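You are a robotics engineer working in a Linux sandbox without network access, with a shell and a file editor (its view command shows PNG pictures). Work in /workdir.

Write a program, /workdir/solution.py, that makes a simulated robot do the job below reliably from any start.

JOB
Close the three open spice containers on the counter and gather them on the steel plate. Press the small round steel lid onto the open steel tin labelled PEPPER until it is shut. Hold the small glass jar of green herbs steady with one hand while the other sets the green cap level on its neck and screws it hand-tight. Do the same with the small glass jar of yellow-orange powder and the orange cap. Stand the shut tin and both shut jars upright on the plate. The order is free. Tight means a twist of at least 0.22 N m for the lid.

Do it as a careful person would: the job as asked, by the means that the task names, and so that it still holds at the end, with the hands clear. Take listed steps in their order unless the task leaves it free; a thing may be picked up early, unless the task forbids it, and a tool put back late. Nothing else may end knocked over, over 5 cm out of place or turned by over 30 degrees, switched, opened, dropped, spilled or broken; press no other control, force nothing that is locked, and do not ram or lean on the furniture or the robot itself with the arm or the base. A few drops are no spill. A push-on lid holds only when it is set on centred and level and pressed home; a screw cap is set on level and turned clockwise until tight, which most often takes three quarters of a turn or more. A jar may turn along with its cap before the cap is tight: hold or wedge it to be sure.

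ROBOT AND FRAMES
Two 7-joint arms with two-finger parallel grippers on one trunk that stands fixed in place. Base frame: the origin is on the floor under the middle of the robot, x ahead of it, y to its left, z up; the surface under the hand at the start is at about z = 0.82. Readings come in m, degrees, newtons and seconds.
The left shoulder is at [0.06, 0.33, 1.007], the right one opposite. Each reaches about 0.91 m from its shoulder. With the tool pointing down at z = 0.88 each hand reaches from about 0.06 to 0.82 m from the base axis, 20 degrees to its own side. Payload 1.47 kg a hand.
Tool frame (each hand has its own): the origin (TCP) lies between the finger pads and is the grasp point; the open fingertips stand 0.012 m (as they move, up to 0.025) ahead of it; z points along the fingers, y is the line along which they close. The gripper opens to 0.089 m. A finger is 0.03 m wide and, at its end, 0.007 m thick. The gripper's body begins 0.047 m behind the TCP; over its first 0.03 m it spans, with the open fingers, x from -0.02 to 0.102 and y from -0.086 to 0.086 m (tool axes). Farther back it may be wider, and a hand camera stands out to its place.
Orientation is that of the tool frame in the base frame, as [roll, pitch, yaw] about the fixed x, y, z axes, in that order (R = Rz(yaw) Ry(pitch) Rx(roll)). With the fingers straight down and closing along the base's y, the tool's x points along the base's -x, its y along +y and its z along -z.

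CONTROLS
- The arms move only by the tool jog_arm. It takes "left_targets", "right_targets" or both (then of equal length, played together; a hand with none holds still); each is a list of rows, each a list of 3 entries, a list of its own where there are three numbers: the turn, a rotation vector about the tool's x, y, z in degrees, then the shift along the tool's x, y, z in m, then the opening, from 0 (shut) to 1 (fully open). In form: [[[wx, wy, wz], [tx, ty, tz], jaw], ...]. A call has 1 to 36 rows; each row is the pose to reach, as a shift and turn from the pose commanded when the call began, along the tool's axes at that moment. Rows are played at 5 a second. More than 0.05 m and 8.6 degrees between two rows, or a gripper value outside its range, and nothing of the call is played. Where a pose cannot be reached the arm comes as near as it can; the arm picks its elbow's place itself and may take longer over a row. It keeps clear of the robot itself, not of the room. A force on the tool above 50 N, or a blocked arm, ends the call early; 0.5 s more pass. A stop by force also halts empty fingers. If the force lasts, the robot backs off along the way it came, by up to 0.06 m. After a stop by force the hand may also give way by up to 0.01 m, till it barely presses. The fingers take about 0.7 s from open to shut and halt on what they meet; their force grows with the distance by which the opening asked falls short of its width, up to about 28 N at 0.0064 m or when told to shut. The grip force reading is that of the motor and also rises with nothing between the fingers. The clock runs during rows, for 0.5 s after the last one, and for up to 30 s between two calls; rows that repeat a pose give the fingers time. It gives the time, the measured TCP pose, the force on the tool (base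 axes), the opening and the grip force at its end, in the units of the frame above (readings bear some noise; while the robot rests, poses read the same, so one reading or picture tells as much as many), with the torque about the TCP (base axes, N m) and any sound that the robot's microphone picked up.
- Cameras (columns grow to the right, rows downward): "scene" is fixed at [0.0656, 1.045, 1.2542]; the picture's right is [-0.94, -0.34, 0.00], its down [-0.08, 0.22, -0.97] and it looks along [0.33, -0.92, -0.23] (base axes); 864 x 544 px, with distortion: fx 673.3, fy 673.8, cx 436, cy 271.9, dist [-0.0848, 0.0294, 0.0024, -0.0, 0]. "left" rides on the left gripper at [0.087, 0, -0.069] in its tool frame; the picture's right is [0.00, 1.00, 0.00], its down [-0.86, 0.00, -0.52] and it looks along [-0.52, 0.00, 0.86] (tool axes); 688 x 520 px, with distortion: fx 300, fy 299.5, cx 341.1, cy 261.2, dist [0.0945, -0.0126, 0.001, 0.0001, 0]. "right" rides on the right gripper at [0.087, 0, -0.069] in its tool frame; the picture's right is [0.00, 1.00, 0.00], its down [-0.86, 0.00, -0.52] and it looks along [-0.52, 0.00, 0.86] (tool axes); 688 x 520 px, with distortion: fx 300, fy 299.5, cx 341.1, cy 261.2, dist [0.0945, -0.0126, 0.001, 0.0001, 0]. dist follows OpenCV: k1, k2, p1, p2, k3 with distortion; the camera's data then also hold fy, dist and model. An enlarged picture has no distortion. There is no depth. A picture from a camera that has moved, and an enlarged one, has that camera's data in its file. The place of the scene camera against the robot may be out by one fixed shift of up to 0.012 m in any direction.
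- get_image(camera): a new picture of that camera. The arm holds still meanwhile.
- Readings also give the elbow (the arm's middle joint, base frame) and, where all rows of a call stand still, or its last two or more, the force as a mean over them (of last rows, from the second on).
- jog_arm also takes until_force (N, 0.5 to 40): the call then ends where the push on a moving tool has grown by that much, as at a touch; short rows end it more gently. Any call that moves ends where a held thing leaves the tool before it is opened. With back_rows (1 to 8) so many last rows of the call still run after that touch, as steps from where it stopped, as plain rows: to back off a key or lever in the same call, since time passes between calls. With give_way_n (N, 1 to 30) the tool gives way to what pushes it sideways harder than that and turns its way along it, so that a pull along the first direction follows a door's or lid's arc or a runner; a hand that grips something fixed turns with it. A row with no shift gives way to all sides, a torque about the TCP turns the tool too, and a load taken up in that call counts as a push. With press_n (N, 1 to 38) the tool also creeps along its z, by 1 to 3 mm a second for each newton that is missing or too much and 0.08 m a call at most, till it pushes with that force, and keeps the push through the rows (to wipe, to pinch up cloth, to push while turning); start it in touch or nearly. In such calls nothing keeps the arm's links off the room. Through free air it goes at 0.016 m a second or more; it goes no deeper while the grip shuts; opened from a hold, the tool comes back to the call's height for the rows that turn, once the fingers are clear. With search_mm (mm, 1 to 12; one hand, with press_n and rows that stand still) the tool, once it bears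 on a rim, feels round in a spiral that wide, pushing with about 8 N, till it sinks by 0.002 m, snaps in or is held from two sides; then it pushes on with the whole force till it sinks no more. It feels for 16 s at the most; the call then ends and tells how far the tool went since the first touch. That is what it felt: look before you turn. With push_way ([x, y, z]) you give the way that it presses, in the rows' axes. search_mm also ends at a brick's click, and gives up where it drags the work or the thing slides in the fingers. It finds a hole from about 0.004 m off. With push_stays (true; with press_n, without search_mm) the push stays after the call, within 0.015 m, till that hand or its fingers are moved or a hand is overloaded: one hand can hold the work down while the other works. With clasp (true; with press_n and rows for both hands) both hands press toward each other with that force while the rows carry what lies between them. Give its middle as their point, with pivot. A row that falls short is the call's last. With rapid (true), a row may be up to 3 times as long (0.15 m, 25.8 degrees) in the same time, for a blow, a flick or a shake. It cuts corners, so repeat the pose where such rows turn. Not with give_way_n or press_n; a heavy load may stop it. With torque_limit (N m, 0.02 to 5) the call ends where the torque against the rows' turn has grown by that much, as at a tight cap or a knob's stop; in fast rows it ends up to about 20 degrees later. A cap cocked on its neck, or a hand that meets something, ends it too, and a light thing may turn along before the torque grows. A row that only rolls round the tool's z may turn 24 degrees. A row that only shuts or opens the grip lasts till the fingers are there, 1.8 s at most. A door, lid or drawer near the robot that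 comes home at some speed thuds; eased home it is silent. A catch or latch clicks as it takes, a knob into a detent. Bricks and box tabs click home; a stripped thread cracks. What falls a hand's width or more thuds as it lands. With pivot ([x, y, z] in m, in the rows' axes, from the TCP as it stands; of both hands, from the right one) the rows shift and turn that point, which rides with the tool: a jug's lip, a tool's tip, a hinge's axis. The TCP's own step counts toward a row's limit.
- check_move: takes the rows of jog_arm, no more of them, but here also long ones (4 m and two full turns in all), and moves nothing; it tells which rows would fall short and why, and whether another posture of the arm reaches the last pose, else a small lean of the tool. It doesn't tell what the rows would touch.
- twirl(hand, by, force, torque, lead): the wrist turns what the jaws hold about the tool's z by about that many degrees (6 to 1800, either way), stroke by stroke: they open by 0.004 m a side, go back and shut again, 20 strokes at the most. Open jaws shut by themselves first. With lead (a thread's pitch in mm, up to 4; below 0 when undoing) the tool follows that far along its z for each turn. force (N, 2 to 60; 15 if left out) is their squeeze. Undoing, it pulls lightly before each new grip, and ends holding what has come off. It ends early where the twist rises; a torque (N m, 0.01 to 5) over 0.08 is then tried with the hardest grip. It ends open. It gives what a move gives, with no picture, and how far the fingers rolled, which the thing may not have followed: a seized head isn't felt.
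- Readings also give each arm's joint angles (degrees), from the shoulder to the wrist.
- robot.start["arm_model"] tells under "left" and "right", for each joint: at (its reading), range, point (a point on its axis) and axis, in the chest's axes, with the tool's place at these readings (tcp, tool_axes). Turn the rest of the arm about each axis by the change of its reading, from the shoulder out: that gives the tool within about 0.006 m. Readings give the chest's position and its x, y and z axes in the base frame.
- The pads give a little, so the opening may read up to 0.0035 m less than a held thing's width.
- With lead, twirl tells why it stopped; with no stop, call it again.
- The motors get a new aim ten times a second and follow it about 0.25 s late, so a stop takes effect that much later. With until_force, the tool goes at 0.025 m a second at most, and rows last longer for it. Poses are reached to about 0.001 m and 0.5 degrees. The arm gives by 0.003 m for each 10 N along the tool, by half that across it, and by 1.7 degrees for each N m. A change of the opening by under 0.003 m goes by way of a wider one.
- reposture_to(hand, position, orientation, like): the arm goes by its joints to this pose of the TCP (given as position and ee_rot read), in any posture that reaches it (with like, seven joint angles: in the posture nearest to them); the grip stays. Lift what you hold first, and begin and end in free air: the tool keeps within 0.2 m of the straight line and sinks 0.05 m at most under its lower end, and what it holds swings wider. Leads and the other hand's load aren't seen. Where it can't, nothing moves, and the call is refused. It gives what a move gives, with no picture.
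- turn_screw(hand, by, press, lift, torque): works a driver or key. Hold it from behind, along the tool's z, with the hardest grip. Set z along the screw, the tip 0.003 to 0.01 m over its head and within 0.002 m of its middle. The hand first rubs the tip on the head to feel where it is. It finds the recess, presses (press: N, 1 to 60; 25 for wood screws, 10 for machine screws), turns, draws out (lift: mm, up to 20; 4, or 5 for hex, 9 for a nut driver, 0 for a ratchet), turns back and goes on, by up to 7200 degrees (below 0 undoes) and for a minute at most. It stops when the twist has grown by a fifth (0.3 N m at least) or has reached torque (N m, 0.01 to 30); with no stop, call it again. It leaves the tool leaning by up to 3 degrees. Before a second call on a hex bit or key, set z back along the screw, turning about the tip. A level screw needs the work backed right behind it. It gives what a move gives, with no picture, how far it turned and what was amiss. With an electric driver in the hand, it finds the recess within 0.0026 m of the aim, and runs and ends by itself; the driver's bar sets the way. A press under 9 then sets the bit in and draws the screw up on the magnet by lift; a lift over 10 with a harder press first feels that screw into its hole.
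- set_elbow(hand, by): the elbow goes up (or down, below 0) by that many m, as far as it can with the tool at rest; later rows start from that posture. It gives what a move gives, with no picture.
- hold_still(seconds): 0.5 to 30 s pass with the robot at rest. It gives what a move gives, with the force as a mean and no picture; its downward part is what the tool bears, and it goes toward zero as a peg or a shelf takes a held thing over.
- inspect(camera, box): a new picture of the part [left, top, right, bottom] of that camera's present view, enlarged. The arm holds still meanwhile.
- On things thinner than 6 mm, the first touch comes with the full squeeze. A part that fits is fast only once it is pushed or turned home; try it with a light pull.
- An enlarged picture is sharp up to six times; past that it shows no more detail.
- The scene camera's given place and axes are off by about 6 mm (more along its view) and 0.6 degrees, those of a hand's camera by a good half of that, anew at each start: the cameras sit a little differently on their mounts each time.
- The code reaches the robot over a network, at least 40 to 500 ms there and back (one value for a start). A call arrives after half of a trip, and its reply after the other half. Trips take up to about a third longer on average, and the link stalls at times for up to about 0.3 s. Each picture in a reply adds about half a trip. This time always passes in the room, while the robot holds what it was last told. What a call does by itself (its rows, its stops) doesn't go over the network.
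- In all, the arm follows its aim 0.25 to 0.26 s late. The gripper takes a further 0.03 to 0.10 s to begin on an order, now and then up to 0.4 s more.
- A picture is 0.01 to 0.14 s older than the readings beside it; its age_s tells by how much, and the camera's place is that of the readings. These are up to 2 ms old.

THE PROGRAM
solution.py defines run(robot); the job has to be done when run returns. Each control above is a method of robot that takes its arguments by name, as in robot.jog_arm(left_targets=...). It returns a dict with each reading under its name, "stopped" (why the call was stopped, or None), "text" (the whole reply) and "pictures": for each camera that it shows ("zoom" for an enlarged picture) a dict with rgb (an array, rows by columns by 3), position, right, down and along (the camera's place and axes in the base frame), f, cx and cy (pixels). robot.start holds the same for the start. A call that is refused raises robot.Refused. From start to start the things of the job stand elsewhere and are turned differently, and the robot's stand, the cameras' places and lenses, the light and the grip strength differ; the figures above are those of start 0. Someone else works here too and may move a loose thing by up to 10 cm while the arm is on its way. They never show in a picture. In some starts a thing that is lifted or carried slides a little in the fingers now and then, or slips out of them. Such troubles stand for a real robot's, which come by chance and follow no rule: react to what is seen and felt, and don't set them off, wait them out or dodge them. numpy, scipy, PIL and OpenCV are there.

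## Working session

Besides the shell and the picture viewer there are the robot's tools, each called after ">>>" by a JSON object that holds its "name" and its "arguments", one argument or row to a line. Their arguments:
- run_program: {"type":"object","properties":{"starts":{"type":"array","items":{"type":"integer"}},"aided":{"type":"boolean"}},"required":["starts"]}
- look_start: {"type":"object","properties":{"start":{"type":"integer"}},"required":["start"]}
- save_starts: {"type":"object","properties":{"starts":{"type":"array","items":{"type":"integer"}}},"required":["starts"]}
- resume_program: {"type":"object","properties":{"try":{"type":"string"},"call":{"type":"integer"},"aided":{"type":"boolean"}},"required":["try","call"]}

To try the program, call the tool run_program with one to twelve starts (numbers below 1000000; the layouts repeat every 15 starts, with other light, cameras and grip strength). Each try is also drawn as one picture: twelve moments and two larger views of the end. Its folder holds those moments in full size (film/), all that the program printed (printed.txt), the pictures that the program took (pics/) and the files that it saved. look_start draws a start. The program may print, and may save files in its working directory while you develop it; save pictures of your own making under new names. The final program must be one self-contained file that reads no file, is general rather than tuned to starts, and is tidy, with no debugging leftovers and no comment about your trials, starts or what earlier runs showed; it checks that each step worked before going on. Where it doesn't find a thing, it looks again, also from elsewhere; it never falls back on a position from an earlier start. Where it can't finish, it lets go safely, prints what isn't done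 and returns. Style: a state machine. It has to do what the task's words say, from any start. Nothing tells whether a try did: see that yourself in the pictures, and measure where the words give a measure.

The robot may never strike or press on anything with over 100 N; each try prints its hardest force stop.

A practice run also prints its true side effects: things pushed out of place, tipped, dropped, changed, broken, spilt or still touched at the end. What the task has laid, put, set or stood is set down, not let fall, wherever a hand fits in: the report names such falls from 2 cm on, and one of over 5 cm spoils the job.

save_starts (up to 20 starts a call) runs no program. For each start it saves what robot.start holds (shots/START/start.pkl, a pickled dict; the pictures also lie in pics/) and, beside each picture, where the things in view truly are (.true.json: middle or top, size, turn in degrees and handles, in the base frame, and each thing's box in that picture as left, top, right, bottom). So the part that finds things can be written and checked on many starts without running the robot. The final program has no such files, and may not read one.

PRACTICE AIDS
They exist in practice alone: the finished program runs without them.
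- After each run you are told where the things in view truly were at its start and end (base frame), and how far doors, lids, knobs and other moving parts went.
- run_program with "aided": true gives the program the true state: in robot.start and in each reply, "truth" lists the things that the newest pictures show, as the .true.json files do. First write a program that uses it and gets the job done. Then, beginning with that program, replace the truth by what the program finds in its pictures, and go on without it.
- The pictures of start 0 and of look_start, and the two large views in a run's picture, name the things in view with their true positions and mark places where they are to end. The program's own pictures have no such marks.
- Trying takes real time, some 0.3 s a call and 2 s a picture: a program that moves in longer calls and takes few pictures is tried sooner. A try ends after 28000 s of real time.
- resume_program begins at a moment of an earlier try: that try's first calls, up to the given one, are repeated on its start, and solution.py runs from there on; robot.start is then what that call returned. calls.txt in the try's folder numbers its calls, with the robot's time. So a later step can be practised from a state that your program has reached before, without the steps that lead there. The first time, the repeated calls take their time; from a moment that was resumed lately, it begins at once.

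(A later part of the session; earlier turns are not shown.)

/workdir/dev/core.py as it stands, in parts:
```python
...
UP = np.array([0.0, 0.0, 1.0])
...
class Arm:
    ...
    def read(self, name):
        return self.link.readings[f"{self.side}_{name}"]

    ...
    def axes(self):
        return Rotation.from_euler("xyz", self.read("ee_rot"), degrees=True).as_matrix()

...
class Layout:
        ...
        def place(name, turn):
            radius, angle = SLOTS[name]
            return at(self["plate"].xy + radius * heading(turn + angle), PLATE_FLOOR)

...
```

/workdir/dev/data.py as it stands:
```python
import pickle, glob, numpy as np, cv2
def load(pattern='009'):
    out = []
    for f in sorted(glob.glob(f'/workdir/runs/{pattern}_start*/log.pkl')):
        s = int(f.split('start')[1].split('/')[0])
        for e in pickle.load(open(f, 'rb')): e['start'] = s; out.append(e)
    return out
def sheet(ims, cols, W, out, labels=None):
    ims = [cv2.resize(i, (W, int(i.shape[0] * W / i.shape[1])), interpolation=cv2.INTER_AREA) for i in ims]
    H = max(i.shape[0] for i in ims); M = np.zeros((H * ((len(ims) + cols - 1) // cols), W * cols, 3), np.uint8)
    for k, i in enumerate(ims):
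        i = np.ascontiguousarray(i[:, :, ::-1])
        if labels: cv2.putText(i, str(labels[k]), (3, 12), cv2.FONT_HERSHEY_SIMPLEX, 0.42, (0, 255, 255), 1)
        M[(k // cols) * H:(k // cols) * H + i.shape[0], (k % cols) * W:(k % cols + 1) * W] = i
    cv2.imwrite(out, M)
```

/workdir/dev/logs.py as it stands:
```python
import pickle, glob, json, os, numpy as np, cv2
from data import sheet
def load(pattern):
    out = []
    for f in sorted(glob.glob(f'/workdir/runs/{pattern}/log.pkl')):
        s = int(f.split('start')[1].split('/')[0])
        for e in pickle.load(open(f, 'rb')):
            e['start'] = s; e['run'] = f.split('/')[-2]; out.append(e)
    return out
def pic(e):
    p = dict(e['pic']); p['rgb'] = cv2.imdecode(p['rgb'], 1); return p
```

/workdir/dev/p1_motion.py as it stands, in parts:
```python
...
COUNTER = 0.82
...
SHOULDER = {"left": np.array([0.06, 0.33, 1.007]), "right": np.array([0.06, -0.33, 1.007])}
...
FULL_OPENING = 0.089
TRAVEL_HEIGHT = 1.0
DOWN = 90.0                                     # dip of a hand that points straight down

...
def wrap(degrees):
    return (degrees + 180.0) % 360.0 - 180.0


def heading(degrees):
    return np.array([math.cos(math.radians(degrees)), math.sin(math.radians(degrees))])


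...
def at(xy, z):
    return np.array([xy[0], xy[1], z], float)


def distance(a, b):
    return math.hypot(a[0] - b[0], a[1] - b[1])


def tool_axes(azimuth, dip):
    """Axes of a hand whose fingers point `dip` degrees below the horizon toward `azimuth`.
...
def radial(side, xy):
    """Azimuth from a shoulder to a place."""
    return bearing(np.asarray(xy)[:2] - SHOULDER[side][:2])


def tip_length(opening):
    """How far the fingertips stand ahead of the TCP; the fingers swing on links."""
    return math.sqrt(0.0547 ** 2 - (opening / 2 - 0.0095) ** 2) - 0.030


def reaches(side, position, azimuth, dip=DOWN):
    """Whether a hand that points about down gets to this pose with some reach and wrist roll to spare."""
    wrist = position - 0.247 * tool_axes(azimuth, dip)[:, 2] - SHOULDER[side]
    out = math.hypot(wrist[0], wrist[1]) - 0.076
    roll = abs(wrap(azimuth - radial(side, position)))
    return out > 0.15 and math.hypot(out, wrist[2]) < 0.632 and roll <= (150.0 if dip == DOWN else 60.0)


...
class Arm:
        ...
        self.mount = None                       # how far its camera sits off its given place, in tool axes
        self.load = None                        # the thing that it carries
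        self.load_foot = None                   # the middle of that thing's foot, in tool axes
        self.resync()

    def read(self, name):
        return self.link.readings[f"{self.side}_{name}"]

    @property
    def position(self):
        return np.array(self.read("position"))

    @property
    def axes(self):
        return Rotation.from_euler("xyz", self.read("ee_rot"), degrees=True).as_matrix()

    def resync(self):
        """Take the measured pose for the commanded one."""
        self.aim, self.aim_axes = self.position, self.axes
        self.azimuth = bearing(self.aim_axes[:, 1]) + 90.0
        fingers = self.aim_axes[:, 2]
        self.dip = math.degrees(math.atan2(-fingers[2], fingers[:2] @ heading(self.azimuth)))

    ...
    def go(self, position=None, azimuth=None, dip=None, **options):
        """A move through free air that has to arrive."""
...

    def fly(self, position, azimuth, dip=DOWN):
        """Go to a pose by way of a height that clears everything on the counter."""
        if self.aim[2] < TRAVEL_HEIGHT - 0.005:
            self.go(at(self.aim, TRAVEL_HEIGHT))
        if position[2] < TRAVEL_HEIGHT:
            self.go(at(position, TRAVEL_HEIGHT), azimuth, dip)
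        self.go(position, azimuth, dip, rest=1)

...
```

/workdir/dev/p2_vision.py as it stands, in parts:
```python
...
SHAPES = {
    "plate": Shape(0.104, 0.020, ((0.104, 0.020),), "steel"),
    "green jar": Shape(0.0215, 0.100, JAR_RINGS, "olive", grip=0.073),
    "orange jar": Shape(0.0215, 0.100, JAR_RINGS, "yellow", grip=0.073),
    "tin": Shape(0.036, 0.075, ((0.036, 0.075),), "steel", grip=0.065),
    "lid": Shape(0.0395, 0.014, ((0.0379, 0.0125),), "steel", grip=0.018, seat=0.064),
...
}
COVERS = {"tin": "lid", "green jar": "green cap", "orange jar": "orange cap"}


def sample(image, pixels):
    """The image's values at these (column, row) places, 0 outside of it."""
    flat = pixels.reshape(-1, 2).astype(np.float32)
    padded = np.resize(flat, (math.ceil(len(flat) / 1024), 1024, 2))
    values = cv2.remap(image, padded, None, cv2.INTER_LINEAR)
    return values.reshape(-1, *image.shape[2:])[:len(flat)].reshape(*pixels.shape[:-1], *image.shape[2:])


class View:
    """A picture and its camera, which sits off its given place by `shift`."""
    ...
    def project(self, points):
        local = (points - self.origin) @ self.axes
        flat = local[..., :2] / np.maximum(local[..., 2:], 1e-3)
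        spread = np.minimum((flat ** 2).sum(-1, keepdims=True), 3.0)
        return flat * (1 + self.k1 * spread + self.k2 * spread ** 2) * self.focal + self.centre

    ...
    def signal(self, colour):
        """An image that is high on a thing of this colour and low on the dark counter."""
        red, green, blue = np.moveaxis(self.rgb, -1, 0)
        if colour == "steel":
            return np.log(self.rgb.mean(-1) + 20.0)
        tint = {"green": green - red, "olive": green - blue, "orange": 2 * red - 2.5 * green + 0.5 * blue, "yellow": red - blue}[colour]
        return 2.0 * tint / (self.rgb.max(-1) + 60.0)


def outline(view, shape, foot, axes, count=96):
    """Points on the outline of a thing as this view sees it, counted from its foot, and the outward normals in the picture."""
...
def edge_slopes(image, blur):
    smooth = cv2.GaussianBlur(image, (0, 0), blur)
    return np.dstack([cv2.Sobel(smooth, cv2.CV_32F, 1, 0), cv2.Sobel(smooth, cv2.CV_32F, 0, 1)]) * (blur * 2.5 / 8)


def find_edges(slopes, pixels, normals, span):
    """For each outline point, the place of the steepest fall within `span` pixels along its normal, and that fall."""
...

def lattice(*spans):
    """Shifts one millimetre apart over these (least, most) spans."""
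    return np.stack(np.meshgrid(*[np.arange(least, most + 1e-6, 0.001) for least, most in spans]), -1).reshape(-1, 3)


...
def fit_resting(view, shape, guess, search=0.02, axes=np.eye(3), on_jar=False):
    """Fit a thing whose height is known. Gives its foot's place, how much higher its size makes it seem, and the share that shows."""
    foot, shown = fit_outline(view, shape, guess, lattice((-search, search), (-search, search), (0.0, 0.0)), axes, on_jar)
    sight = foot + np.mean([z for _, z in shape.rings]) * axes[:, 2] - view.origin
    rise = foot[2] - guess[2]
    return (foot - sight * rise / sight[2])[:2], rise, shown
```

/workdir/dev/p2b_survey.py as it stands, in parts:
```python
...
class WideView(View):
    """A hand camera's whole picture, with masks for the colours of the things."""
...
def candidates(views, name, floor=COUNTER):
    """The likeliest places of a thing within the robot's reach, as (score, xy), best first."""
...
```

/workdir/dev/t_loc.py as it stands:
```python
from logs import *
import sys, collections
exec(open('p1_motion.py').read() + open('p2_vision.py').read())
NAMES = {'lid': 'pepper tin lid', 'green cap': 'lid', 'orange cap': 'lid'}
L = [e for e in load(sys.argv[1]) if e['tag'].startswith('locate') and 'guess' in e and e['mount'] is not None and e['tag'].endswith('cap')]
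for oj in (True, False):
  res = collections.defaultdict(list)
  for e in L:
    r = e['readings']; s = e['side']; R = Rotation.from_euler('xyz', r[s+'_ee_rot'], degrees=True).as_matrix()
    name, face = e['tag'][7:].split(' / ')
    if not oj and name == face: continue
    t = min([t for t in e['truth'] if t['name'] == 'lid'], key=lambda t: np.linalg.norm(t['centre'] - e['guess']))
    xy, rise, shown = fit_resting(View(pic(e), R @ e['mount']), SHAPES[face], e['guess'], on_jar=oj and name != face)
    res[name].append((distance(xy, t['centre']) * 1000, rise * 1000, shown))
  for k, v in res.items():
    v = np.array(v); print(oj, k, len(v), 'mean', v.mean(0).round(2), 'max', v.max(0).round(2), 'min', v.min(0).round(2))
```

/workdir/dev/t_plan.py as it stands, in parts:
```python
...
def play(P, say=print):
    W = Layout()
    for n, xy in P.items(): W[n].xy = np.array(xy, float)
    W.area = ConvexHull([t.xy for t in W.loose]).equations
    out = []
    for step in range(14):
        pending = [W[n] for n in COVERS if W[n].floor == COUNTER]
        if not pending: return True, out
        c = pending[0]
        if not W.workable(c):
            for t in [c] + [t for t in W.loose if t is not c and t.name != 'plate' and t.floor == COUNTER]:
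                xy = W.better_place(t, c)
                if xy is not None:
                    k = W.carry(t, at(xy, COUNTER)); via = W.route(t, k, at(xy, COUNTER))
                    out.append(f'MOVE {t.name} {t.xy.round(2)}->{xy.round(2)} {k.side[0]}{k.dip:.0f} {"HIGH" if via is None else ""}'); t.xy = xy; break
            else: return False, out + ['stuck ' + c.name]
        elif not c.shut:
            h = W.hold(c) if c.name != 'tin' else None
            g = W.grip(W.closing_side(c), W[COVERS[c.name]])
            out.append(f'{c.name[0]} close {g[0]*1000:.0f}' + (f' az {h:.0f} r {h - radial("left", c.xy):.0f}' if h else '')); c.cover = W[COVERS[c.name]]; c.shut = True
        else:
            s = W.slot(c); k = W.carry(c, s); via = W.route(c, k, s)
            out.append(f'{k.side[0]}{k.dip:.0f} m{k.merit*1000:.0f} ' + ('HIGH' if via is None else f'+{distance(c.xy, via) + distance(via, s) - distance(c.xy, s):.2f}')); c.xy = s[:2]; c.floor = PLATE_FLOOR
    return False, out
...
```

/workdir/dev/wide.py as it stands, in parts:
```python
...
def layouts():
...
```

```bash
cd /workdir/dev; sed -i 's/"orange": 2 \* red - 2.5 \* green + 0.5 \* blue, "yellow"/"orange": red - blue, "yellow"/' p2_vision.py
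python - <<'E'
s = open('p2_vision.py').read()
i = s.index('def lattice')
s = s[:i] + '''def fit_resting(view, shape, guess, axes=np.eye(3), on_jar=False):
    """Fit a thing's outline near `guess`, its foot's middle. Of a cap on a jar, the side where the jar shows is left out.

    Gives its foot's place, how much higher than the guess its size makes it seem, and the share of its outline that shows.
    """
    middle = np.mean([z for _, z in shape.rings]) * axes[:, 2]
    image, scale = view.signal(shape.colour), view.scale(guess + shape.height * axes[:, 2])
    downward = view.project(guess - 0.05 * UP) - view.project(guess)

    def free_outline(foot):
        points, normals = outline(view, shape, foot, axes)
        free = normals @ downward < (0.2 if on_jar else 2.0) * np.linalg.norm(downward)
        return points[free], normals[free]

    points, normals = free_outline(guess)
    shifts = np.stack(np.meshgrid(*[np.linspace(-0.02, 0.02, 41)] * 2, [0.0]), -1).reshape(-1, 3)
    coarse = edge_slopes(image, max(1.0, 0.0007 * scale))
    falls = -(sample(coarse, view.project(guess + shifts[:, None] + points)) * normals).sum(-1)
    foot = guess + shifts[np.clip(falls, 0.0, 0.4).mean(1).argmax()]
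    fine = edge_slopes(image, max(0.8, 0.0002 * scale))
    for span in (0.003, 0.002, 0.0012):
        points, normals = free_outline(foot)
        edges, falls = find_edges(fine, view.project(foot + points), normals, max(span * scale, 2.0))
        weights = np.clip(falls / 0.3, 0.0, 1.0)

        def misfit(place):
            return ((view.project(place + points) - edges) * normals).sum(1) / scale

        foot = least_squares(lambda place: np.append(weights * misfit(place), (0.3 if on_jar else 0.02) * (place[2] - guess[2])),
                             foot, loss="cauchy", f_scale=0.0003, x_scale=0.001).x
    shown = (falls > 0.15) & (np.abs(misfit(foot)) < max(0.0008, 1.0 / scale))
    sight, rise = foot + middle - view.origin, foot[2] - guess[2]
    return (foot - sight * rise / sight[2])[:2], rise, shown.mean()
'''
open('p2_vision.py', 'w').write(s)
E
python t_loc.py '015_start*'; sed -i 's/(0.3 if on_jar/(1.0 if on_jar/' p2_vision.py;  python t_loc.py '015_start*' | grep 'True.*jar'
cat > v1.py <<'E'
from logs import *
L = [e for e in load('015_start*') if e['tag'].startswith('locate plate')]
S = {}
for e in L: S[e['start']] = e
S = list(S.values())[:12]
sheet([pic(e)['rgb'] for e in S], 4, 340, '/tmp/a.png', [f"{e['start']} {e['n']}" for e in S])
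E
python v1.py
```

```text
True green cap 11 mean [ 0.62 -2.29  1.  ] max [ 0.96 -1.59  1.  ] min [ 0.32 -3.85  0.99]
True green jar 11 mean [ 0.73 -9.26  0.98] max [ 2.32 -6.41  1.  ] min [  0.17 -20.54   0.92]
True orange cap 11 mean [ 0.59 -0.27  0.98] max [1.   0.29 1.  ] min [ 0.16 -0.88  0.88]
True orange jar 10 mean [ 0.85 -2.18  0.93] max [ 3.11 -0.56  1.  ] min [ 0.21 -3.78  0.8 ]
False green jar 11 mean [ 0.6  -3.82  0.96] max [ 1.3  -3.15  1.  ] min [ 0.1  -4.47  0.76]
False orange jar 10 mean [1.8  4.83 0.76] max [ 4.84 12.51  0.86] min [ 0.33 -0.36  0.68]
True green jar 11 mean [ 0.89 -7.4   0.95] max [ 4.13 -0.04  1.  ] min [  0.16 -19.91   0.57]
True orange jar 10 mean [ 0.85 -1.54  0.92] max [ 3.17 -0.05  1.  ] min [ 0.2  -3.35  0.78]
```

View /tmp/a.png

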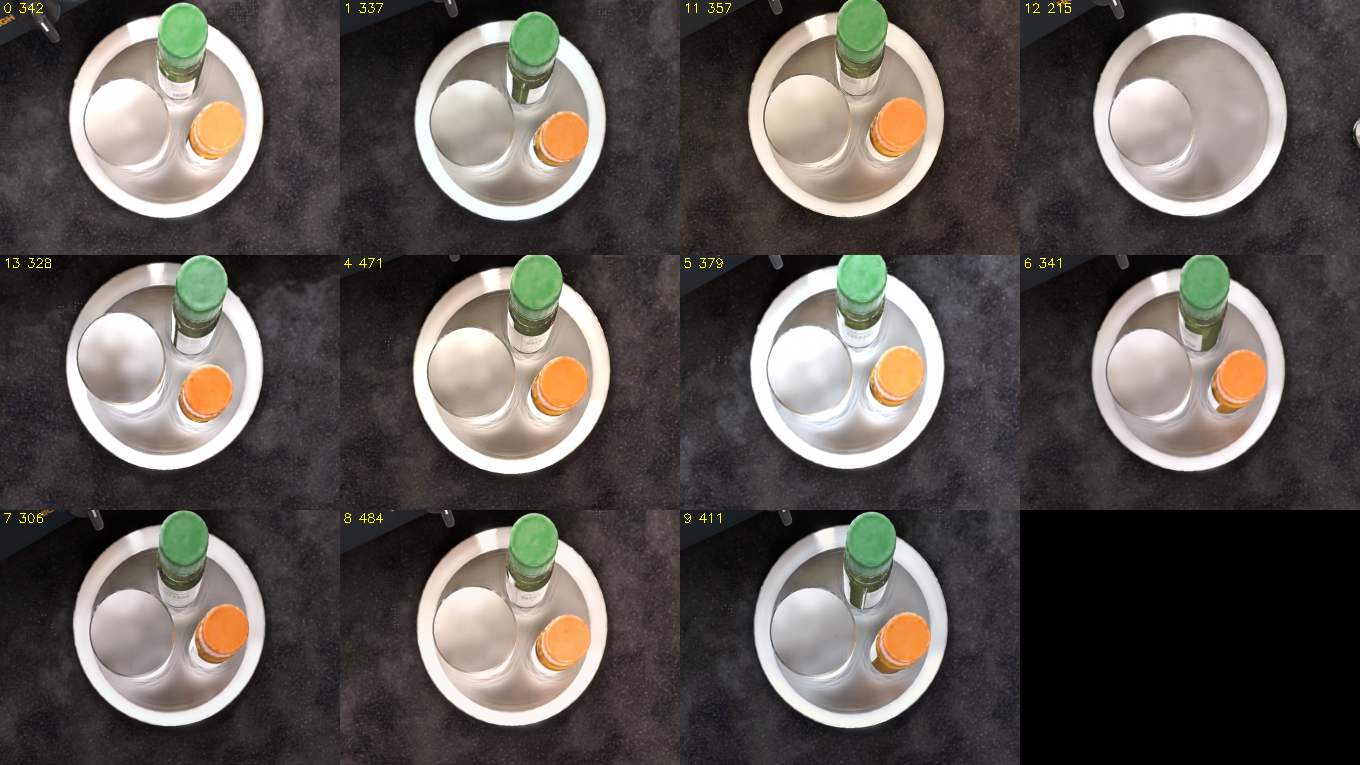

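```bash
cd /workdir/dev; sed -i 's/(1.0 if on_jar else 0.02) \* (place/0.02 * (place/' p2_vision.py; cat > t_plate.py <<'E'
from logs import *
import sys, collections
exec(open('p1_motion.py').read() + open('p2_vision.py').read() + open('p2b_survey.py').read())
L = load(sys.argv[1]); rng = np.random.default_rng(0)
for e in L:
    if not e['tag'].startswith('locate plate') or e.get('mount') is None: continue
    r = e['readings']; s = e['side']; R = Rotation.from_euler('xyz', r[s+'_ee_rot'], degrees=True).as_matrix()
    t = [t for t in e['truth'] if t['name'] == 'pepper tin' and t['centre'][2] > .859]
    if not t: continue
    c = np.array(t[0]['centre']); v = View(pic(e), R @ e['mount'])
    xy, rise, shown = fit_resting(v, SHAPES['lid'], at(c[:2] + rng.uniform(-.01, .01, 2), .824 + .064))
    _, r2, s2 = fit_resting(v, SHAPES['lid'], at(c[:2] + (0, -.07), .824 + .064))
    print(e['start'], e['n'], round(distance(xy, c) * 1000, 1), round(rise * 1000), round(shown, 2), '| wrong', round(r2 * 1000), round(s2, 2))
by = collections.defaultdict(list)
for e in L:
    if e['key'] in ('left', 'right') and e['tag'] == 'survey': by[e['start'], e['n'] - (e['key'] == 'right')].append(e)
for k, es in by.items():
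    T = [t for e in es for t in e['truth'] if t['name'] == 'pepper tin' and t['centre'][2] > .859]
    if not T or k[1] > 330: continue
    views = [WideView(pic(e)) for e in es]; out = []
    for name, tn, z in (('lid', 'pepper tin', .888), ('green cap', 'spice jar', .91), ('orange cap', 'spice jar', .91), ('plate', 'steel dinner plate', .82)):
        sc, xy = candidates(views, name, z)[0]
        t = min([t for e in es for t in e['truth'] if t['name'] == tn], key=lambda t: distance(t['centre'], xy))
        out.append(f"{name} {sc:.2f} {distance(t['centre'], xy) * 1000:.0f}{'P' if t['centre'][2] > .872 else ''}")
    print(k, out)
E
python t_plate.py '015_start[0145789]'
```

```text
0 190 0.6 -13 0.45 | wrong -2 0.11
0 302 1.2 -5 0.41 | wrong -2 0.18
0 342 0.2 -12 0.53 | wrong 3 0.16
1 194 0.7 -13 0.42 | wrong 4 0.09
1 305 0.8 -12 0.46 | wrong -5 0.21
1 337 0.9 -12 0.55 | wrong -4 0.2
4 338 1.0 -12 0.57 | wrong 0 0.09
4 439 1.0 -12 0.57 | wrong -5 0.21
4 471 1.5 -12 0.58 | wrong -3 0.21
5 205 0.8 -12 0.47 | wrong 1 0.11
5 339 0.6 -13 0.49 | wrong 7 0.22
5 379 0.8 -13 0.52 | wrong 2 0.23
7 168 1.4 -12 0.6 | wrong -1 0.11
7 276 1.5 -13 0.56 | wrong -9 0.25
7 306 1.2 -12 0.61 | wrong -10 0.25
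8 302 0.8 -12 0.57 | wrong -1 0.1
8 446 0.7 -13 0.49 | wrong -6 0.21
8 484 1.0 -13 0.52 | wrong -6 0.21
9 281 0.1 -12 0.53 | wrong 1 0.11
9 381 0.1 -12 0.57 | wrong -9 0.23
9 411 0.2 -12 0.53 | wrong -3 0.22
(0, 106) ['lid 0.54 537', 'green cap 0.45 122', 'orange cap 0.75 10', 'plate 0.85 5']
(0, 221) ['lid 0.56 537', 'green cap 0.90 7P', 'orange cap 0.72 11', 'plate 0.82 5']
(1, 99) ['lid 0.45 587', 'green cap 0.45 169', 'orange cap 0.80 16', 'plate 0.85 0']
(1, 223) ['lid 0.41 586', 'green cap 0.90 2P', 'orange cap 0.81 17', 'plate 0.85 1']
(4, 255) ['lid 0.47 349', 'green cap 0.45 110', 'orange cap 0.66 25', 'plate 0.85 2']
(5, 113) ['lid 0.56 584', 'green cap 0.45 75', 'orange cap 0.84 160', 'plate 0.79 4']
(5, 228) ['lid 0.58 584', 'green cap 0.90 3P', 'orange cap 0.84 168', 'plate 0.77 3']
(7, 89) ['lid 0.56 582', 'green cap 0.43 180', 'orange cap 0.76 60', 'plate 0.85 2']
(7, 191) ['lid 0.55 582', 'green cap 0.89 2P', 'orange cap 0.81 166', 'plate 0.81 2']
(7, 301) ['lid 0.56 582', 'green cap 0.90 2P', 'orange cap 0.71 1P', 'plate 0.81 2']
(8, 200) ['lid 0.51 579', 'green cap 0.45 147', 'orange cap 0.71 15', 'plate 0.85 3']
(9, 200) ['lid 0.52 582', 'green cap 0.44 148', 'orange cap 0.80 18', 'plate 0.85 2']
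(9, 304) ['lid 0.53 581', 'green cap 0.90 2P', 'orange cap 0.79 19', 'plate 0.83 2']
```

```bash
cd /workdir/dev; python - <<'E'
s = open('p1_motion.py').read()
s = s.replace("TRAVEL_HEIGHT = 1.0\n", "TRAVEL_HEIGHT = 0.975                           # at this height a hand with a lid or cap clears the jars\n")
s = s.replace('''    def fly(self, position, azimuth, dip=DOWN):
        """Go to a pose by way of a height that clears everything on the counter."""
        if self.aim[2] < TRAVEL_HEIGHT - 0.005:
            self.go(at(self.aim, TRAVEL_HEIGHT))
        if position[2] < TRAVEL_HEIGHT:
''', '''    def rise(self):
        if self.aim[2] < TRAVEL_HEIGHT - 0.005:
            self.go(at(self.aim, TRAVEL_HEIGHT), step=0.03)

    def fly(self, position, azimuth, dip=DOWN):
        """Go to a pose by way of a height that clears everything on the counter."""
        self.rise()
        if position[2] < TRAVEL_HEIGHT - 0.005:
''')
s = s.replace('''    def resync(self):
        """Take''', '''    @property
    def load_place(self):
        return self.position + self.axes @ self.load_foot

    def resync(self):
        """Take''')
open('p1_motion.py', 'w').write(s)
E
cat > p3_plan.py <<'E'


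# ---------------------------------------------------------------- the things and the room between them

PLATE_FLOOR, PLATE_FLOOR_RADIUS = COUNTER + 0.004, 0.086
SLOTS = {"tin": (0.036, 0.0), "green jar": (0.049, -130.0), "orange jar": (0.049, 130.0)}
LEANING = 68.0                                  # dip of a hand that leans out to reach farther
TIPPING_DIPS = (120.0, 30.0)                    # a cover is tipped over by pitching the hand from the one to the other
LIFT = 0.036                                    # how high things are carried where the way is free
HOLD_HEIGHT, HOLD_DIP, HOLD_RUN = COUNTER + 0.059, 6.0, 0.08
LEAST_GAP, EASY_GAP = 0.006, 0.02


class Thing:
    """What is known about one of the things of the job."""

    def __init__(self, name):
        self.name, self.shape = name, SHAPES[name]
        self.xy, self.floor = None, COUNTER
        self.lost = False
        self.misses = []                        # places where a close look did not show it
        self.cover = None                       # of a container: the lid or cap that is fitted to it
        self.shut = False
        self.setbacks = 0
        self.upturned = False                   # of a cover
        self.lying = None                       # of a cap on its side: the azimuth of its axis

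    @property
    def radius(self):
        return max(self.shape.radius, self.cover.shape.radius if self.cover else 0.0)

    @property
    def face(self):
        """What shows of it from above: that part's name and the height of its foot."""
        return (self.cover.name, self.floor + self.cover.shape.seat) if self.cover else (self.name, self.floor)

    @property
    def top(self):
        name, foot = self.face
        return foot + (SHAPES[name].height if self.lying is None else 2 * self.radius)

    @property
    def opening(self):
        """How wide the fingers go round it."""
        return min(2 * self.radius + 0.018, FULL_OPENING)

    def fills(self, width):
        """Whether fingers this far apart are round its widest part."""
        return 2 * self.radius * math.cos(math.radians(FACET / 2)) - 0.0013 < width < 2 * self.radius + 0.004


@dataclass(frozen=True)
class Carry:
    """How a thing gets to another place: the hand, its dip, and its azimuth at either end."""
    side: str
    dip: float
    first: float
    last: float


def block(*spans):
    """Points that fill a box."""
    lines = [np.linspace(first, last, math.ceil(abs(last - first) / 0.013) + 1) for first, last in spans]
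    return np.stack(np.meshgrid(*lines), -1).reshape(-1, 3)


def hand_points(opening):
    """Points, in tool axes, on the body, camera, fingers and finger links of a hand."""
    half = opening / 2
    finger = np.concatenate([block((-0.016, 0.016), (half, half + 0.015), (-0.025, tip_length(opening))),
                             block((-0.016, 0.016), (half, half + 0.046), (-0.05, -0.025))])
    return np.concatenate([block((-0.028, 0.028), (-0.052, 0.052), (-0.045, -0.045)),
                           block((-0.038, 0.038), (-0.052, 0.052), (-0.075, -0.075)),
                           block((0.03, 0.112), (-0.016, 0.016), (-0.058, -0.058)),
                           block((-0.062, -0.03), (-0.018, 0.018), (-0.078, -0.078)),
                           finger, finger * (1.0, -1.0, 1.0)])


def holder_points():
    """Points, in tool axes, that the level hand and its wrist pass on their way to a jar."""
    return np.concatenate([hand_points(FULL_OPENING),
                           block((-0.016, -0.016), (-0.09, 0.09), (-0.32 - HOLD_RUN, -0.025)),
                           block((0.0, 0.0), (0.09, 0.16), (-0.32 - HOLD_RUN, -0.18)),
                           block((-0.06, -0.06), (-0.025, 0.025), (-0.14 - HOLD_RUN, -0.075))])


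def look_position(thing, xy, azimuth, dip):
    """Where the hand is when its camera looks at a thing from close by."""
    offset = {"plate": (0.03, 0.0, 0.25), "tin": (0.057, 0.0, 0.08)}.get(thing.face[0], (0.057, 0.0, 0.135))
    return at(xy, thing.top) - tool_axes(azimuth, dip) @ offset


def hold_position(xy, azimuth, back=0.0):
    return at(xy, HOLD_HEIGHT) - (0.006 + back) * tool_axes(azimuth, HOLD_DIP)[:, 2]


def stroke(xy, hold_azimuth):
    """The azimuths between which the right hand turns a cap, clear of the left hand's camera and of its own stop."""
    middle = radial("right", xy) + wrap(hold_azimuth - radial("right", xy))
    return middle + 50.0, max(middle - 40.0, radial("right", xy) - 145.0)


def carry_height(thing, goal):
    return max(thing.floor, goal[2]) + thing.shape.grip + LIFT


class Layout:
    """The things on the counter, and where the hands find room among them."""

    def __init__(self):
        self.things = {name: Thing(name) for name in SHAPES}
        self.area = None                        # half planes round the part of the counter that the things stood on
        self.slot_turn = None

    def __getitem__(self, name):
        return self.things[name]

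    @property
    def apart(self):
        """The things that are not fitted to another."""
        covers = [thing.cover for thing in self.things.values()]
        return [thing for thing in self.things.values() if thing not in covers]

    def others(self, *ignored):
        return [thing for thing in self.apart if thing.xy is not None and thing not in ignored]

    def cover_for(self, container):
        return self[COVERS[container.name]]

    def floor_at(self, xy):
        return PLATE_FLOOR if distance(xy, self["plate"].xy) < self["plate"].radius else COUNTER

    def gathered(self, container):
        return container.shut and distance(container.xy, self["plate"].xy) + container.shape.radius < PLATE_FLOOR_RADIUS

    def outside(self, xy):
        return (np.asarray(xy) @ self.area[:, :2].T + self.area[:, 2]).max(-1)

    def gap(self, points, *ignored):
        """The least distance of these points from the things; of the plate, only the rim counts."""
        others = self.others(*ignored)
        out = np.linalg.norm(points[:, None, :2] - [thing.xy for thing in others], axis=-1)
        hollow = [PLATE_FLOOR_RADIUS if thing.name == "plate" else -1.0 for thing in others]
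        beside = np.maximum(out - [thing.radius for thing in others], hollow - out)
        return np.maximum(beside, points[:, 2:] - [thing.top for thing in others]).min()

    def grip(self, side, thing, foot=None, dip=DOWN):
        """The (merit, azimuth) of the best grip from above on a thing with its foot at this place, or None."""
        foot = at(thing.xy, thing.floor) if foot is None else foot
        position, points = foot + thing.shape.grip * UP, hand_points(thing.opening)
        beneath = [other for other in self.others() if other.top <= foot[2] + 0.01 and distance(other.xy, foot) < other.radius]
        swings = (-FACET / 2, 0.0, FACET / 2) if thing.name in FACETED and not thing.cover else (0.0,)
        rolls = range(-140, 141, 10) if thing.lying is None else [wrap(thing.lying + way - radial(side, foot)) for way in (0, 180)]
        options = []
        for roll in rolls:
            azimuth = radial(side, foot) + roll
            if all(reaches(side, place, azimuth, dip) for place in (at(foot, TRAVEL_HEIGHT), look_position(thing, foot, azimuth, dip))):
                placed = position + np.concatenate([points @ tool_axes(azimuth + swing, dip).T for swing in swings])
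                gap, overhang = self.gap(placed, thing, *beneath), max(self.outside(placed[:, :2]).max(), 0.0)
                if gap >= LEAST_GAP:
                    options.append((min(gap, EASY_GAP) - 0.00004 * abs(roll) - 0.05 * overhang, azimuth))
        return max(options, default=None)

    def carry(self, thing, goal):
        """The best way to take a thing to where its foot is at `goal`, or None."""
        options = []
        for side in SHOULDER:
            for dip, cost in ((DOWN, 0.0), (LEANING, 0.01)) if thing.name in COVERS else ((DOWN, 0.0),):
                pick = self.grip(side, thing, dip=dip)
                place = pick and self.grip(side, thing, goal, dip)
                if place:
                    options.append((min(pick[0], place[0]) - cost, Carry(side, dip, pick[1], place[1])))
        return max(options, key=lambda option: option[0], default=(0.0, None))[1]

    def room_on_the_way(self, thing, side, position, azimuth, dip):
        """The gap round a hand that carries a thing low over the counter."""
        if not reaches(side, position, azimuth, dip):
            return -1.0
        rim = [at(thing.radius * heading(angle), -thing.shape.grip) for angle in range(0, 360, 20)]
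        points = np.concatenate([hand_points(2 * thing.radius) @ tool_axes(azimuth, dip).T, rim])
        return self.gap(position + points, thing, self["plate"])

    def route(self, thing, carry, goal):
        """The place by way of which a thing gets to `goal` low over the counter, or None. The hand turns on the first leg."""
        def room(xy, azimuth):
            return self.room_on_the_way(thing, carry.side, at(xy, carry_height(thing, goal)), azimuth, carry.dip)

        def clear(first, second, azimuths):
            count = math.ceil(max(distance(first, second) / 0.015, abs(azimuths[1] - azimuths[0]) / 15.0)) + 1
            return all(room(xy, azimuth) >= min(EASY_GAP, ends + 0.2 * min(distance(xy, thing.xy), distance(xy, goal)))
                       for xy, azimuth in zip(np.linspace(first, second, count), np.linspace(*azimuths, count)))

        ends = max(min(room(thing.xy, carry.first), room(goal, carry.last)) - 0.004, 0.0)
        ways = sorted([thing.xy, *self.grid(0.04)], key=lambda xy: distance(thing.xy, xy) + distance(xy, goal)
                      + 0.01 * distance(xy, (thing.xy + goal[:2]) / 2))
        return next((xy for xy in ways if clear(thing.xy, xy, (carry.first, carry.last))
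                     and clear(xy, goal[:2], (carry.last, carry.last))), None)

    def low_stretch(self, cover, side, position, azimuth, container):
        """How far a hand that has just lifted a cover gets toward the container before it has to rise."""
        way = np.linspace(position, at(container.xy, position[2]), math.ceil(distance(position, container.xy) / 0.01) + 1)
        rooms = [self.room_on_the_way(cover, side, place, azimuth, DOWN) for place in way]
        blocked = next((k for k, room in enumerate(rooms) if room < min(EASY_GAP, rooms[0] - 0.002)), 0)
        return way[max(blocked - 1, 0)]

    def hold(self, jar):
        """The azimuth from which the left hand best holds a jar for the right hand, or None."""
        points, options = holder_points(), []
        for roll in range(-60, -29, 5):
            azimuth = radial("left", jar.xy) + roll
            first, last = stroke(jar.xy, azimuth)
            wrist = distance(hold_position(jar.xy, azimuth, 0.24), SHOULDER["left"])
            if 0.30 < wrist < 0.62 and first - last >= 45.0 and reaches("right", look_position(jar, jar.xy, first, DOWN), first):
                placed = hold_position(jar.xy, azimuth) + points @ tool_axes(azimuth, HOLD_DIP).T
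                gap = self.gap(placed, jar, self.cover_for(jar))
                if gap >= LEAST_GAP:
                    options.append((min(gap, EASY_GAP) - 0.0002 * abs(roll + 45), azimuth))
        return max(options, default=(0.0, None))[1]

    def closing_side(self, container):
        """The hand that can close a container where the things now stand, or None."""
        cover = self.cover_for(container)
        if container.name != "tin":
            return "right" if self.hold(container) is not None and (container.cover or self.grip("right", cover)) else None
        return next((side for side in SHOULDER if self.grip(side, container) and (container.cover or self.grip(side, cover))), None)

    def slot(self, container):
        """Where a container's foot goes on the plate: its own place there, or the nearest one with room."""
        plate = self["plate"]

        def own_place(name, turn):
            radius, angle = SLOTS[name]
            return at(plate.xy + radius * heading(turn + angle), PLATE_FLOOR)

        def served(thing, foot):
            return (all(distance(foot, other.xy) > thing.radius + other.radius + 0.01 for other in self.others(thing, plate))
                    and any(self.grip(side, thing, foot, dip) for side in SHOULDER for dip in (DOWN, LEANING)))

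        if not any(self.gathered(self[name]) for name in SLOTS):
            self.slot_turn = next((turn for turn in (90.0, 60.0, 120.0, 30.0, 150.0, 0.0, 180.0)
                                   if all(served(self[name], own_place(name, turn)) for name in SLOTS)), 90.0)
        places = [own_place(container.name, self.slot_turn + turn) for turn in sorted(range(-170, 181, 10), key=abs)]
        return next((foot for foot in places if served(container, foot)), places[0])

    def workable(self, container):
        """Whether the next step with a container can be done where the things now stand."""
        return bool(self.carry(container, self.slot(container)) if container.shut else self.closing_side(container))

    def grid(self, spacing):
        places = np.stack(np.meshgrid(np.arange(0.3, 0.75, spacing), np.arange(-0.6, 0.55, spacing)), -1).reshape(-1, 2)
        return places[self.outside(places) < -0.005]

    def free_places(self, thing):
        """Places on the counter with room for a thing, the nearest first."""
        others = self.others(thing)
        free = [xy for xy in self.grid(0.02)
                if all(distance(xy, other.xy) > thing.radius + other.radius + 0.03 for other in others)]
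        return sorted(free, key=lambda xy: distance(xy, thing.xy))

    def better_place(self, thing, container):
        """The nearest place that a thing can be carried to so that `container` becomes workable, or None."""
        def helps(xy):
            home, thing.xy = thing.xy, xy
            workable = self.workable(container)
            thing.xy = home
            return workable

        return next((xy for xy in self.free_places(thing)
                     if all(helps(xy + 0.01 * heading(angle)) for angle in (0, 90, 180, 270)) and self.carry(thing, at(xy, COUNTER))), None)

    def tipping_place(self, cover):
        """A hand and a place where it has room to tip a cover over, or None. The hand points away from its shoulder."""
        points = np.concatenate([hand_points(cover.opening), block((-0.05, -0.05), (-0.05, 0.05), (-0.25, -0.1))])
        sides = [side for side in SHOULDER if self.grip(side, cover)]
        for xy in self.free_places(cover):
            for side in sides:
                azimuth = radial(side, xy)
                placed = at(xy, COUNTER + 0.025) + np.concatenate([points @ tool_axes(azimuth, dip).T for dip in (*TIPPING_DIPS, DOWN)])
                if 0.43 < distance(xy, SHOULDER[side]) < 0.55 and self.gap(placed, cover) > 0.012:
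                    return side, xy
        return None
E
python - <<'E'
s = open('/workdir/dev/p2_vision.py').read()
s = s.replace('''"orange jar": "orange cap"}
''', '''"orange jar": "orange cap"}
FACETED, FACET = ("tin", "lid"), 30.0           # these have twelve flat sides, and fit together only side to side
''')
s += '''

def fit_cover(view, shape, guess):
    """Fit a loose cover. Gives what fit_resting gives, the azimuth of its axis if it lies on its side, and whether it is upturned."""
    return (*fit_resting(view, shape, guess), None, False)
'''
open('/workdir/dev/p2_vision.py', 'w').write(s)
s = open('/workdir/dev/t_plan.py').read()
s = s.replace("W.loose", "W.others()").replace("if W[n].floor == COUNTER]", "if not W.gathered(W[n])]").replace(" m{k.merit*1000:.0f}", "")
s = s.replace("    out = []\n", "    out = [' '.join((lambda t: 'NONE' if t is None else t[0][0] + f'{distance(t[1], W[n].xy):.2f}')(W.tipping_place(W[n])) for n in COVERS.values())]\n")
open('/workdir/dev/t_plan.py', 'w').write(s)
E
python t_plan.py
```

```text
0 True 0.8 NONE r0.16 r0.02 | t close 15 | l68 +0.00 | g close 13 az -87 r -45 | l68 +0.01 | o close 16 az -103 r -45 | r68 +0.00
1 True 0.7 NONE NONE r0.02 | t close 15 | l90 +0.00 | g close 19 az -96 r -45 | l90 +0.00 | o close 16 az -100 r -40 | r90 +0.00
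2 True 0.8 NONE NONE r0.01 | t close 15 | l90 +0.00 | g close 19 az -94 r -45 | l68 +0.00 | MOVE orange jar [ 0.39 -0.5 ]->[ 0.4 -0.4] r90  | o close 15 az -95 r -30 | r90 +0.00
3 True 0.6 NONE NONE r0.04 | t close 11 | l90 +0.00 | g close 17 az -73 r -35 | l68 +0.00 | o close 16 az -83 r -30 | r68 +0.00
4 True 0.7 NONE l0.10 r0.01 | t close 12 | l90 +0.00 | g close 14 az -85 r -45 | l90 +0.00 | o close 16 az -108 r -45 | r68 +0.00
5 True 0.8 NONE l0.10 r0.00 | t close 13 | l68 +0.00 | g close 19 az -90 r -45 | l68 +0.00 | MOVE orange jar [ 0.55 -0.38]->[ 0.54 -0.32] r90  | o close 16 az -84 r -30 | r68 +0.00
6 True 0.7 NONE NONE NONE | t close 15 | l90 +0.00 | g close 19 az -78 r -35 | l68 +0.00 | o close 16 az -89 r -35 | r90 +0.00
7 True 0.6 NONE l0.02 NONE | t close 12 | l90 +0.00 | g close 18 az -88 r -40 | l68 +0.00 | o close 15 az -90 r -30 | r90 +0.00
8 True 1.2 NONE r0.13 r0.01 | t close 12 | l90 +0.00 | g close 19 az -92 r -55 | l68 +0.04 | MOVE orange jar [ 0.59 -0.33]->[ 0.54 -0.08] r90  | o close 11 az -76 r -35 | r90 +0.00
9 True 0.7 NONE NONE NONE | t close 15 | l90 +0.00 | g close 19 az -90 r -45 | l68 +0.00 | o close 16 az -100 r -40 | r90 +0.00
10 True 0.6 NONE r0.22 r0.02 | t close 15 | l90 +0.00 | g close 17 az -85 r -45 | l68 +0.00 | o close 15 az -104 r -45 | r68 +0.00
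11 True 0.9 l0.02 l0.12 r0.03 | t close 15 | r68 +0.00 | g close 19 az -82 r -45 | l68 +0.03 | MOVE orange jar [ 0.51 -0.39]->[ 0.52 -0.32] r90  | o close 15 az -90 r -35 | r68 +0.00
12 True 0.8 NONE NONE NONE | t close 12 | l90 +0.00 | MOVE green jar [ 0.55 -0.14]->[ 0.54 -0.14] r90  | g close 19 az -74 r -30 | l68 +0.00 | o close 15 az -99 r -45 | r90 +0.00
13 True 0.7 l0.37 r0.13 l0.12 | t close 15 | l90 +0.00 | g close 20 az -86 r -50 | l90 +0.00 | o close 15 az -106 r -45 | l90 +0.00
14 True 0.7 NONE l0.10 l0.30 | t close 5 | l90 +0.00 | g close 17 az -86 r -45 | l90 +0.00 | o close 15 az -97 r -45 | l90 +0.00
```

```bash
cd /workdir/dev; python - <<'E'
s = open('p3_plan.py').read()
s = s.replace("self.area = None                        # half planes round the part of the counter that the things stood on",
              "self.area = None                        # two corners of the part of the counter that the things were found on")
s = s.replace("return (np.asarray(xy) @ self.area[:, :2].T + self.area[:, 2]).max(-1)", "return np.maximum(self.area[0] - xy, xy - self.area[1]).max(-1)")
s = s.replace('''        places = np.stack(np.meshgrid(np.arange(0.3, 0.75, spacing), np.arange(-0.6, 0.55, spacing)), -1).reshape(-1, 2)
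        return places[self.outside(places) < -0.005]
''', '''        return np.stack(np.meshgrid(*[np.arange(least, most, spacing) for least, most in zip(*self.area)]), -1).reshape(-1, 2)
''')
s = s.replace('''                if 0.43 < distance(xy, SHOULDER[side]) < 0.55 and self.gap(placed, cover) > 0.012:
''', '''                if (0.42 < distance(xy, SHOULDER[side]) < 0.56 and self.outside(xy + 0.13 * heading(azimuth)) < 0.05
                        and self.gap(placed, cover) > 0.012):
''')
open('p3_plan.py', 'w').write(s)
s = open('t_plan.py').read()
s = s.replace("W.area = ConvexHull([t.xy for t in W.others()]).equations", "pl = [t.xy for t in W.others()]; W.area = np.min(pl, 0), np.max(pl, 0)")
open('t_plan.py', 'w').write(s)
E
python t_plan.py; python - <<'E'
import pickle
L = pickle.load(open('/workdir/dev/layouts.pkl','rb'))
import numpy as np
for s,P in L.items():
    c = np.array(P['green cap']); print(s, c.round(2), {k[:7]: (np.array(v)-c).round(2).tolist() for k,v in P.items() if k in ('plate','tin','green jar','orange jar')})
E
```

```text
0 True 0.8 l0.02 r0.15 r0.02 | t close 15 | l68 +0.00 | g close 13 az -87 r -45 | l68 +0.02 | o close 20 az -103 r -45 | r68 +0.00
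1 True 1.0 l0.10 NONE r0.01 | t close 15 | l90 +0.00 | g close 19 az -96 r -45 | l90 +0.00 | o close 20 az -100 r -40 | r90 +0.00
2 True 1.0 l0.02 r0.28 r0.00 | t close 15 | l90 +0.00 | g close 19 az -94 r -45 | l68 +0.00 | MOVE orange jar [ 0.39 -0.5 ]->[ 0.39 -0.4 ] r90  | o close 20 az -101 r -35 | r90 +0.00
3 True 0.7 NONE r0.22 r0.03 | t close 11 | l90 +0.00 | g close 18 az -73 r -35 | l68 +0.00 | o close 20 az -83 r -30 | r68 +0.00
4 True 0.7 NONE l0.10 r0.01 | t close 13 | l90 +0.00 | g close 14 az -85 r -45 | l90 +0.00 | o close 20 az -108 r -45 | r68 +0.00
5 True 0.8 l0.01 l0.09 r0.01 | t close 15 | l68 +0.00 | g close 19 az -90 r -45 | l68 +0.00 | MOVE orange jar [ 0.55 -0.38]->[ 0.53 -0.32] r90  | o close 20 az -84 r -30 | r68 +0.00
6 True 0.7 l0.03 l0.13 NONE | t close 15 | l90 +0.00 | g close 19 az -78 r -35 | l68 +0.00 | o close 20 az -89 r -35 | r90 +0.00
7 True 0.6 NONE r0.01 NONE | t close 12 | l90 +0.00 | g close 18 az -88 r -40 | l68 +0.00 | o close 20 az -90 r -30 | r90 +0.00
8 True 1.0 l0.31 r0.04 r0.01 | t close 12 | l90 +0.00 | g close 19 az -92 r -55 | l68 +0.04 | MOVE orange jar [ 0.59 -0.33]->[ 0.56 -0.29] r90  | o close 20 az -81 r -30 | r90 +0.00
9 True 0.8 l0.04 NONE NONE | t close 15 | l90 +0.00 | g close 19 az -90 r -45 | l68 +0.00 | o close 20 az -100 r -40 | r90 +0.00
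10 True 0.7 l0.01 r0.21 r0.01 | t close 15 | l90 +0.00 | g close 17 az -85 r -45 | l68 +0.00 | o close 20 az -104 r -45 | r68 +0.00
11 True 1.1 l0.01 r0.23 r0.01 | t close 15 | r68 +0.00 | g close 19 az -82 r -45 | l68 +0.02 | MOVE orange jar [ 0.51 -0.39]->[ 0.49 -0.35] r90  | o close 20 az -88 r -30 | r68 +0.00
12 True 0.9 l0.11 NONE NONE | t close 13 | l90 +0.00 | MOVE green jar [ 0.55 -0.14]->[ 0.54 -0.14] r90  | g close 19 az -74 r -30 | l68 +0.00 | o close 16 az -99 r -45 | r90 +0.00
13 True 0.9 l0.36 r0.15 l0.12 | t close 15 | l90 +0.00 | g close 20 az -86 r -50 | l90 +0.00 | o close 20 az -106 r -45 | l90 +0.00
14 True 0.8 NONE l0.10 l0.30 | t close 6 | l90 +0.00 | g close 17 az -86 r -45 | l90 +0.00 | o close 17 az -97 r -45 | l90 +0.00
0 [0.55 0.03] {'plate': [0.14, 0.01], 'tin': [-0.12, 0.09], 'green j': [-0.12, -0.03], 'orange ': [-0.11, -0.32]}
1 [0.45 0.08] {'plate': [0.14, 0.06], 'tin': [-0.09, 0.06], 'green j': [-0.09, -0.11], 'orange ': [-0.04, -0.36]}
2 [ 0.5  -0.02] {'plate': [0.14, 0.06], 'tin': [-0.1, 0.02], 'green j': [-0.05, -0.1], 'orange ': [-0.11, -0.48]}
3 [0.55 0.03] {'plate': [0.14, 0.06], 'tin': [-0.04, 0.13], 'green j': [0.04, -0.12], 'orange ': [-0.0, -0.35]}
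4 [0.5  0.08] {'plate': [0.14, 0.06], 'tin': [0.08, 0.26], 'green j': [-0.07, -0.07], 'orange ': [-0.1, -0.42]}
5 [ 0.55 -0.02] {'plate': [0.14, 0.06], 'tin': [0.06, 0.32], 'green j': [-0.08, -0.06], 'orange ': [-0.0, -0.36]}
6 [0.5  0.03] {'plate': [0.14, 0.06], 'tin': [-0.1, 0.07], 'green j': [0.02, -0.13], 'orange ': [-0.01, -0.3]}
7 [ 0.5  -0.02] {'plate': [0.14, 0.06], 'tin': [0.02, 0.34], 'green j': [-0.0, -0.14], 'orange ': [-0.04, -0.35]}
8 [0.5  0.03] {'plate': [0.14, 0.06], 'tin': [-0.03, 0.11], 'green j': [-0.14, 0.07], 'orange ': [0.09, -0.36]}
9 [0.5  0.03] {'plate': [0.14, 0.06], 'tin': [-0.11, 0.1], 'green j': [-0.03, -0.11], 'orange ': [-0.08, -0.32]}
10 [0.55 0.03] {'plate': [0.14, 0.06], 'tin': [-0.04, 0.09], 'green j': [-0.01, -0.1], 'orange ': [-0.11, -0.34]}
11 [ 0.55 -0.02] {'plate': [0.14, 0.06], 'tin': [-0.08, -0.11], 'green j': [-0.14, 0.08], 'orange ': [-0.04, -0.37]}
12 [ 0.5  -0.02] {'plate': [0.14, 0.06], 'tin': [-0.08, 0.11], 'green j': [0.05, -0.12], 'orange ': [-0.08, -0.15]}
13 [0.5  0.08] {'plate': [0.14, 0.19], 'tin': [0.08, 0.0], 'green j': [-0.12, 0.02], 'orange ': [-0.15, -0.27]}
14 [0.5  0.08] {'plate': [0.14, 0.06], 'tin': [0.06, 0.23], 'green j': [-0.07, -0.07], 'orange ': [-0.07, -0.22]}
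```

```bash
cd /workdir/dev; cat > v1.py <<'E'
from logs import *
L = [e for e in load('015_start[1246]') if e['tag']=='survey' and e['n']<8]
sheet([pic(e)['rgb'] for e in L], 4, 380, '/tmp/a.png', [f"{e['start']} {e['n']}" for e in L])
E
python v1.py
```

```text
(no output)
```

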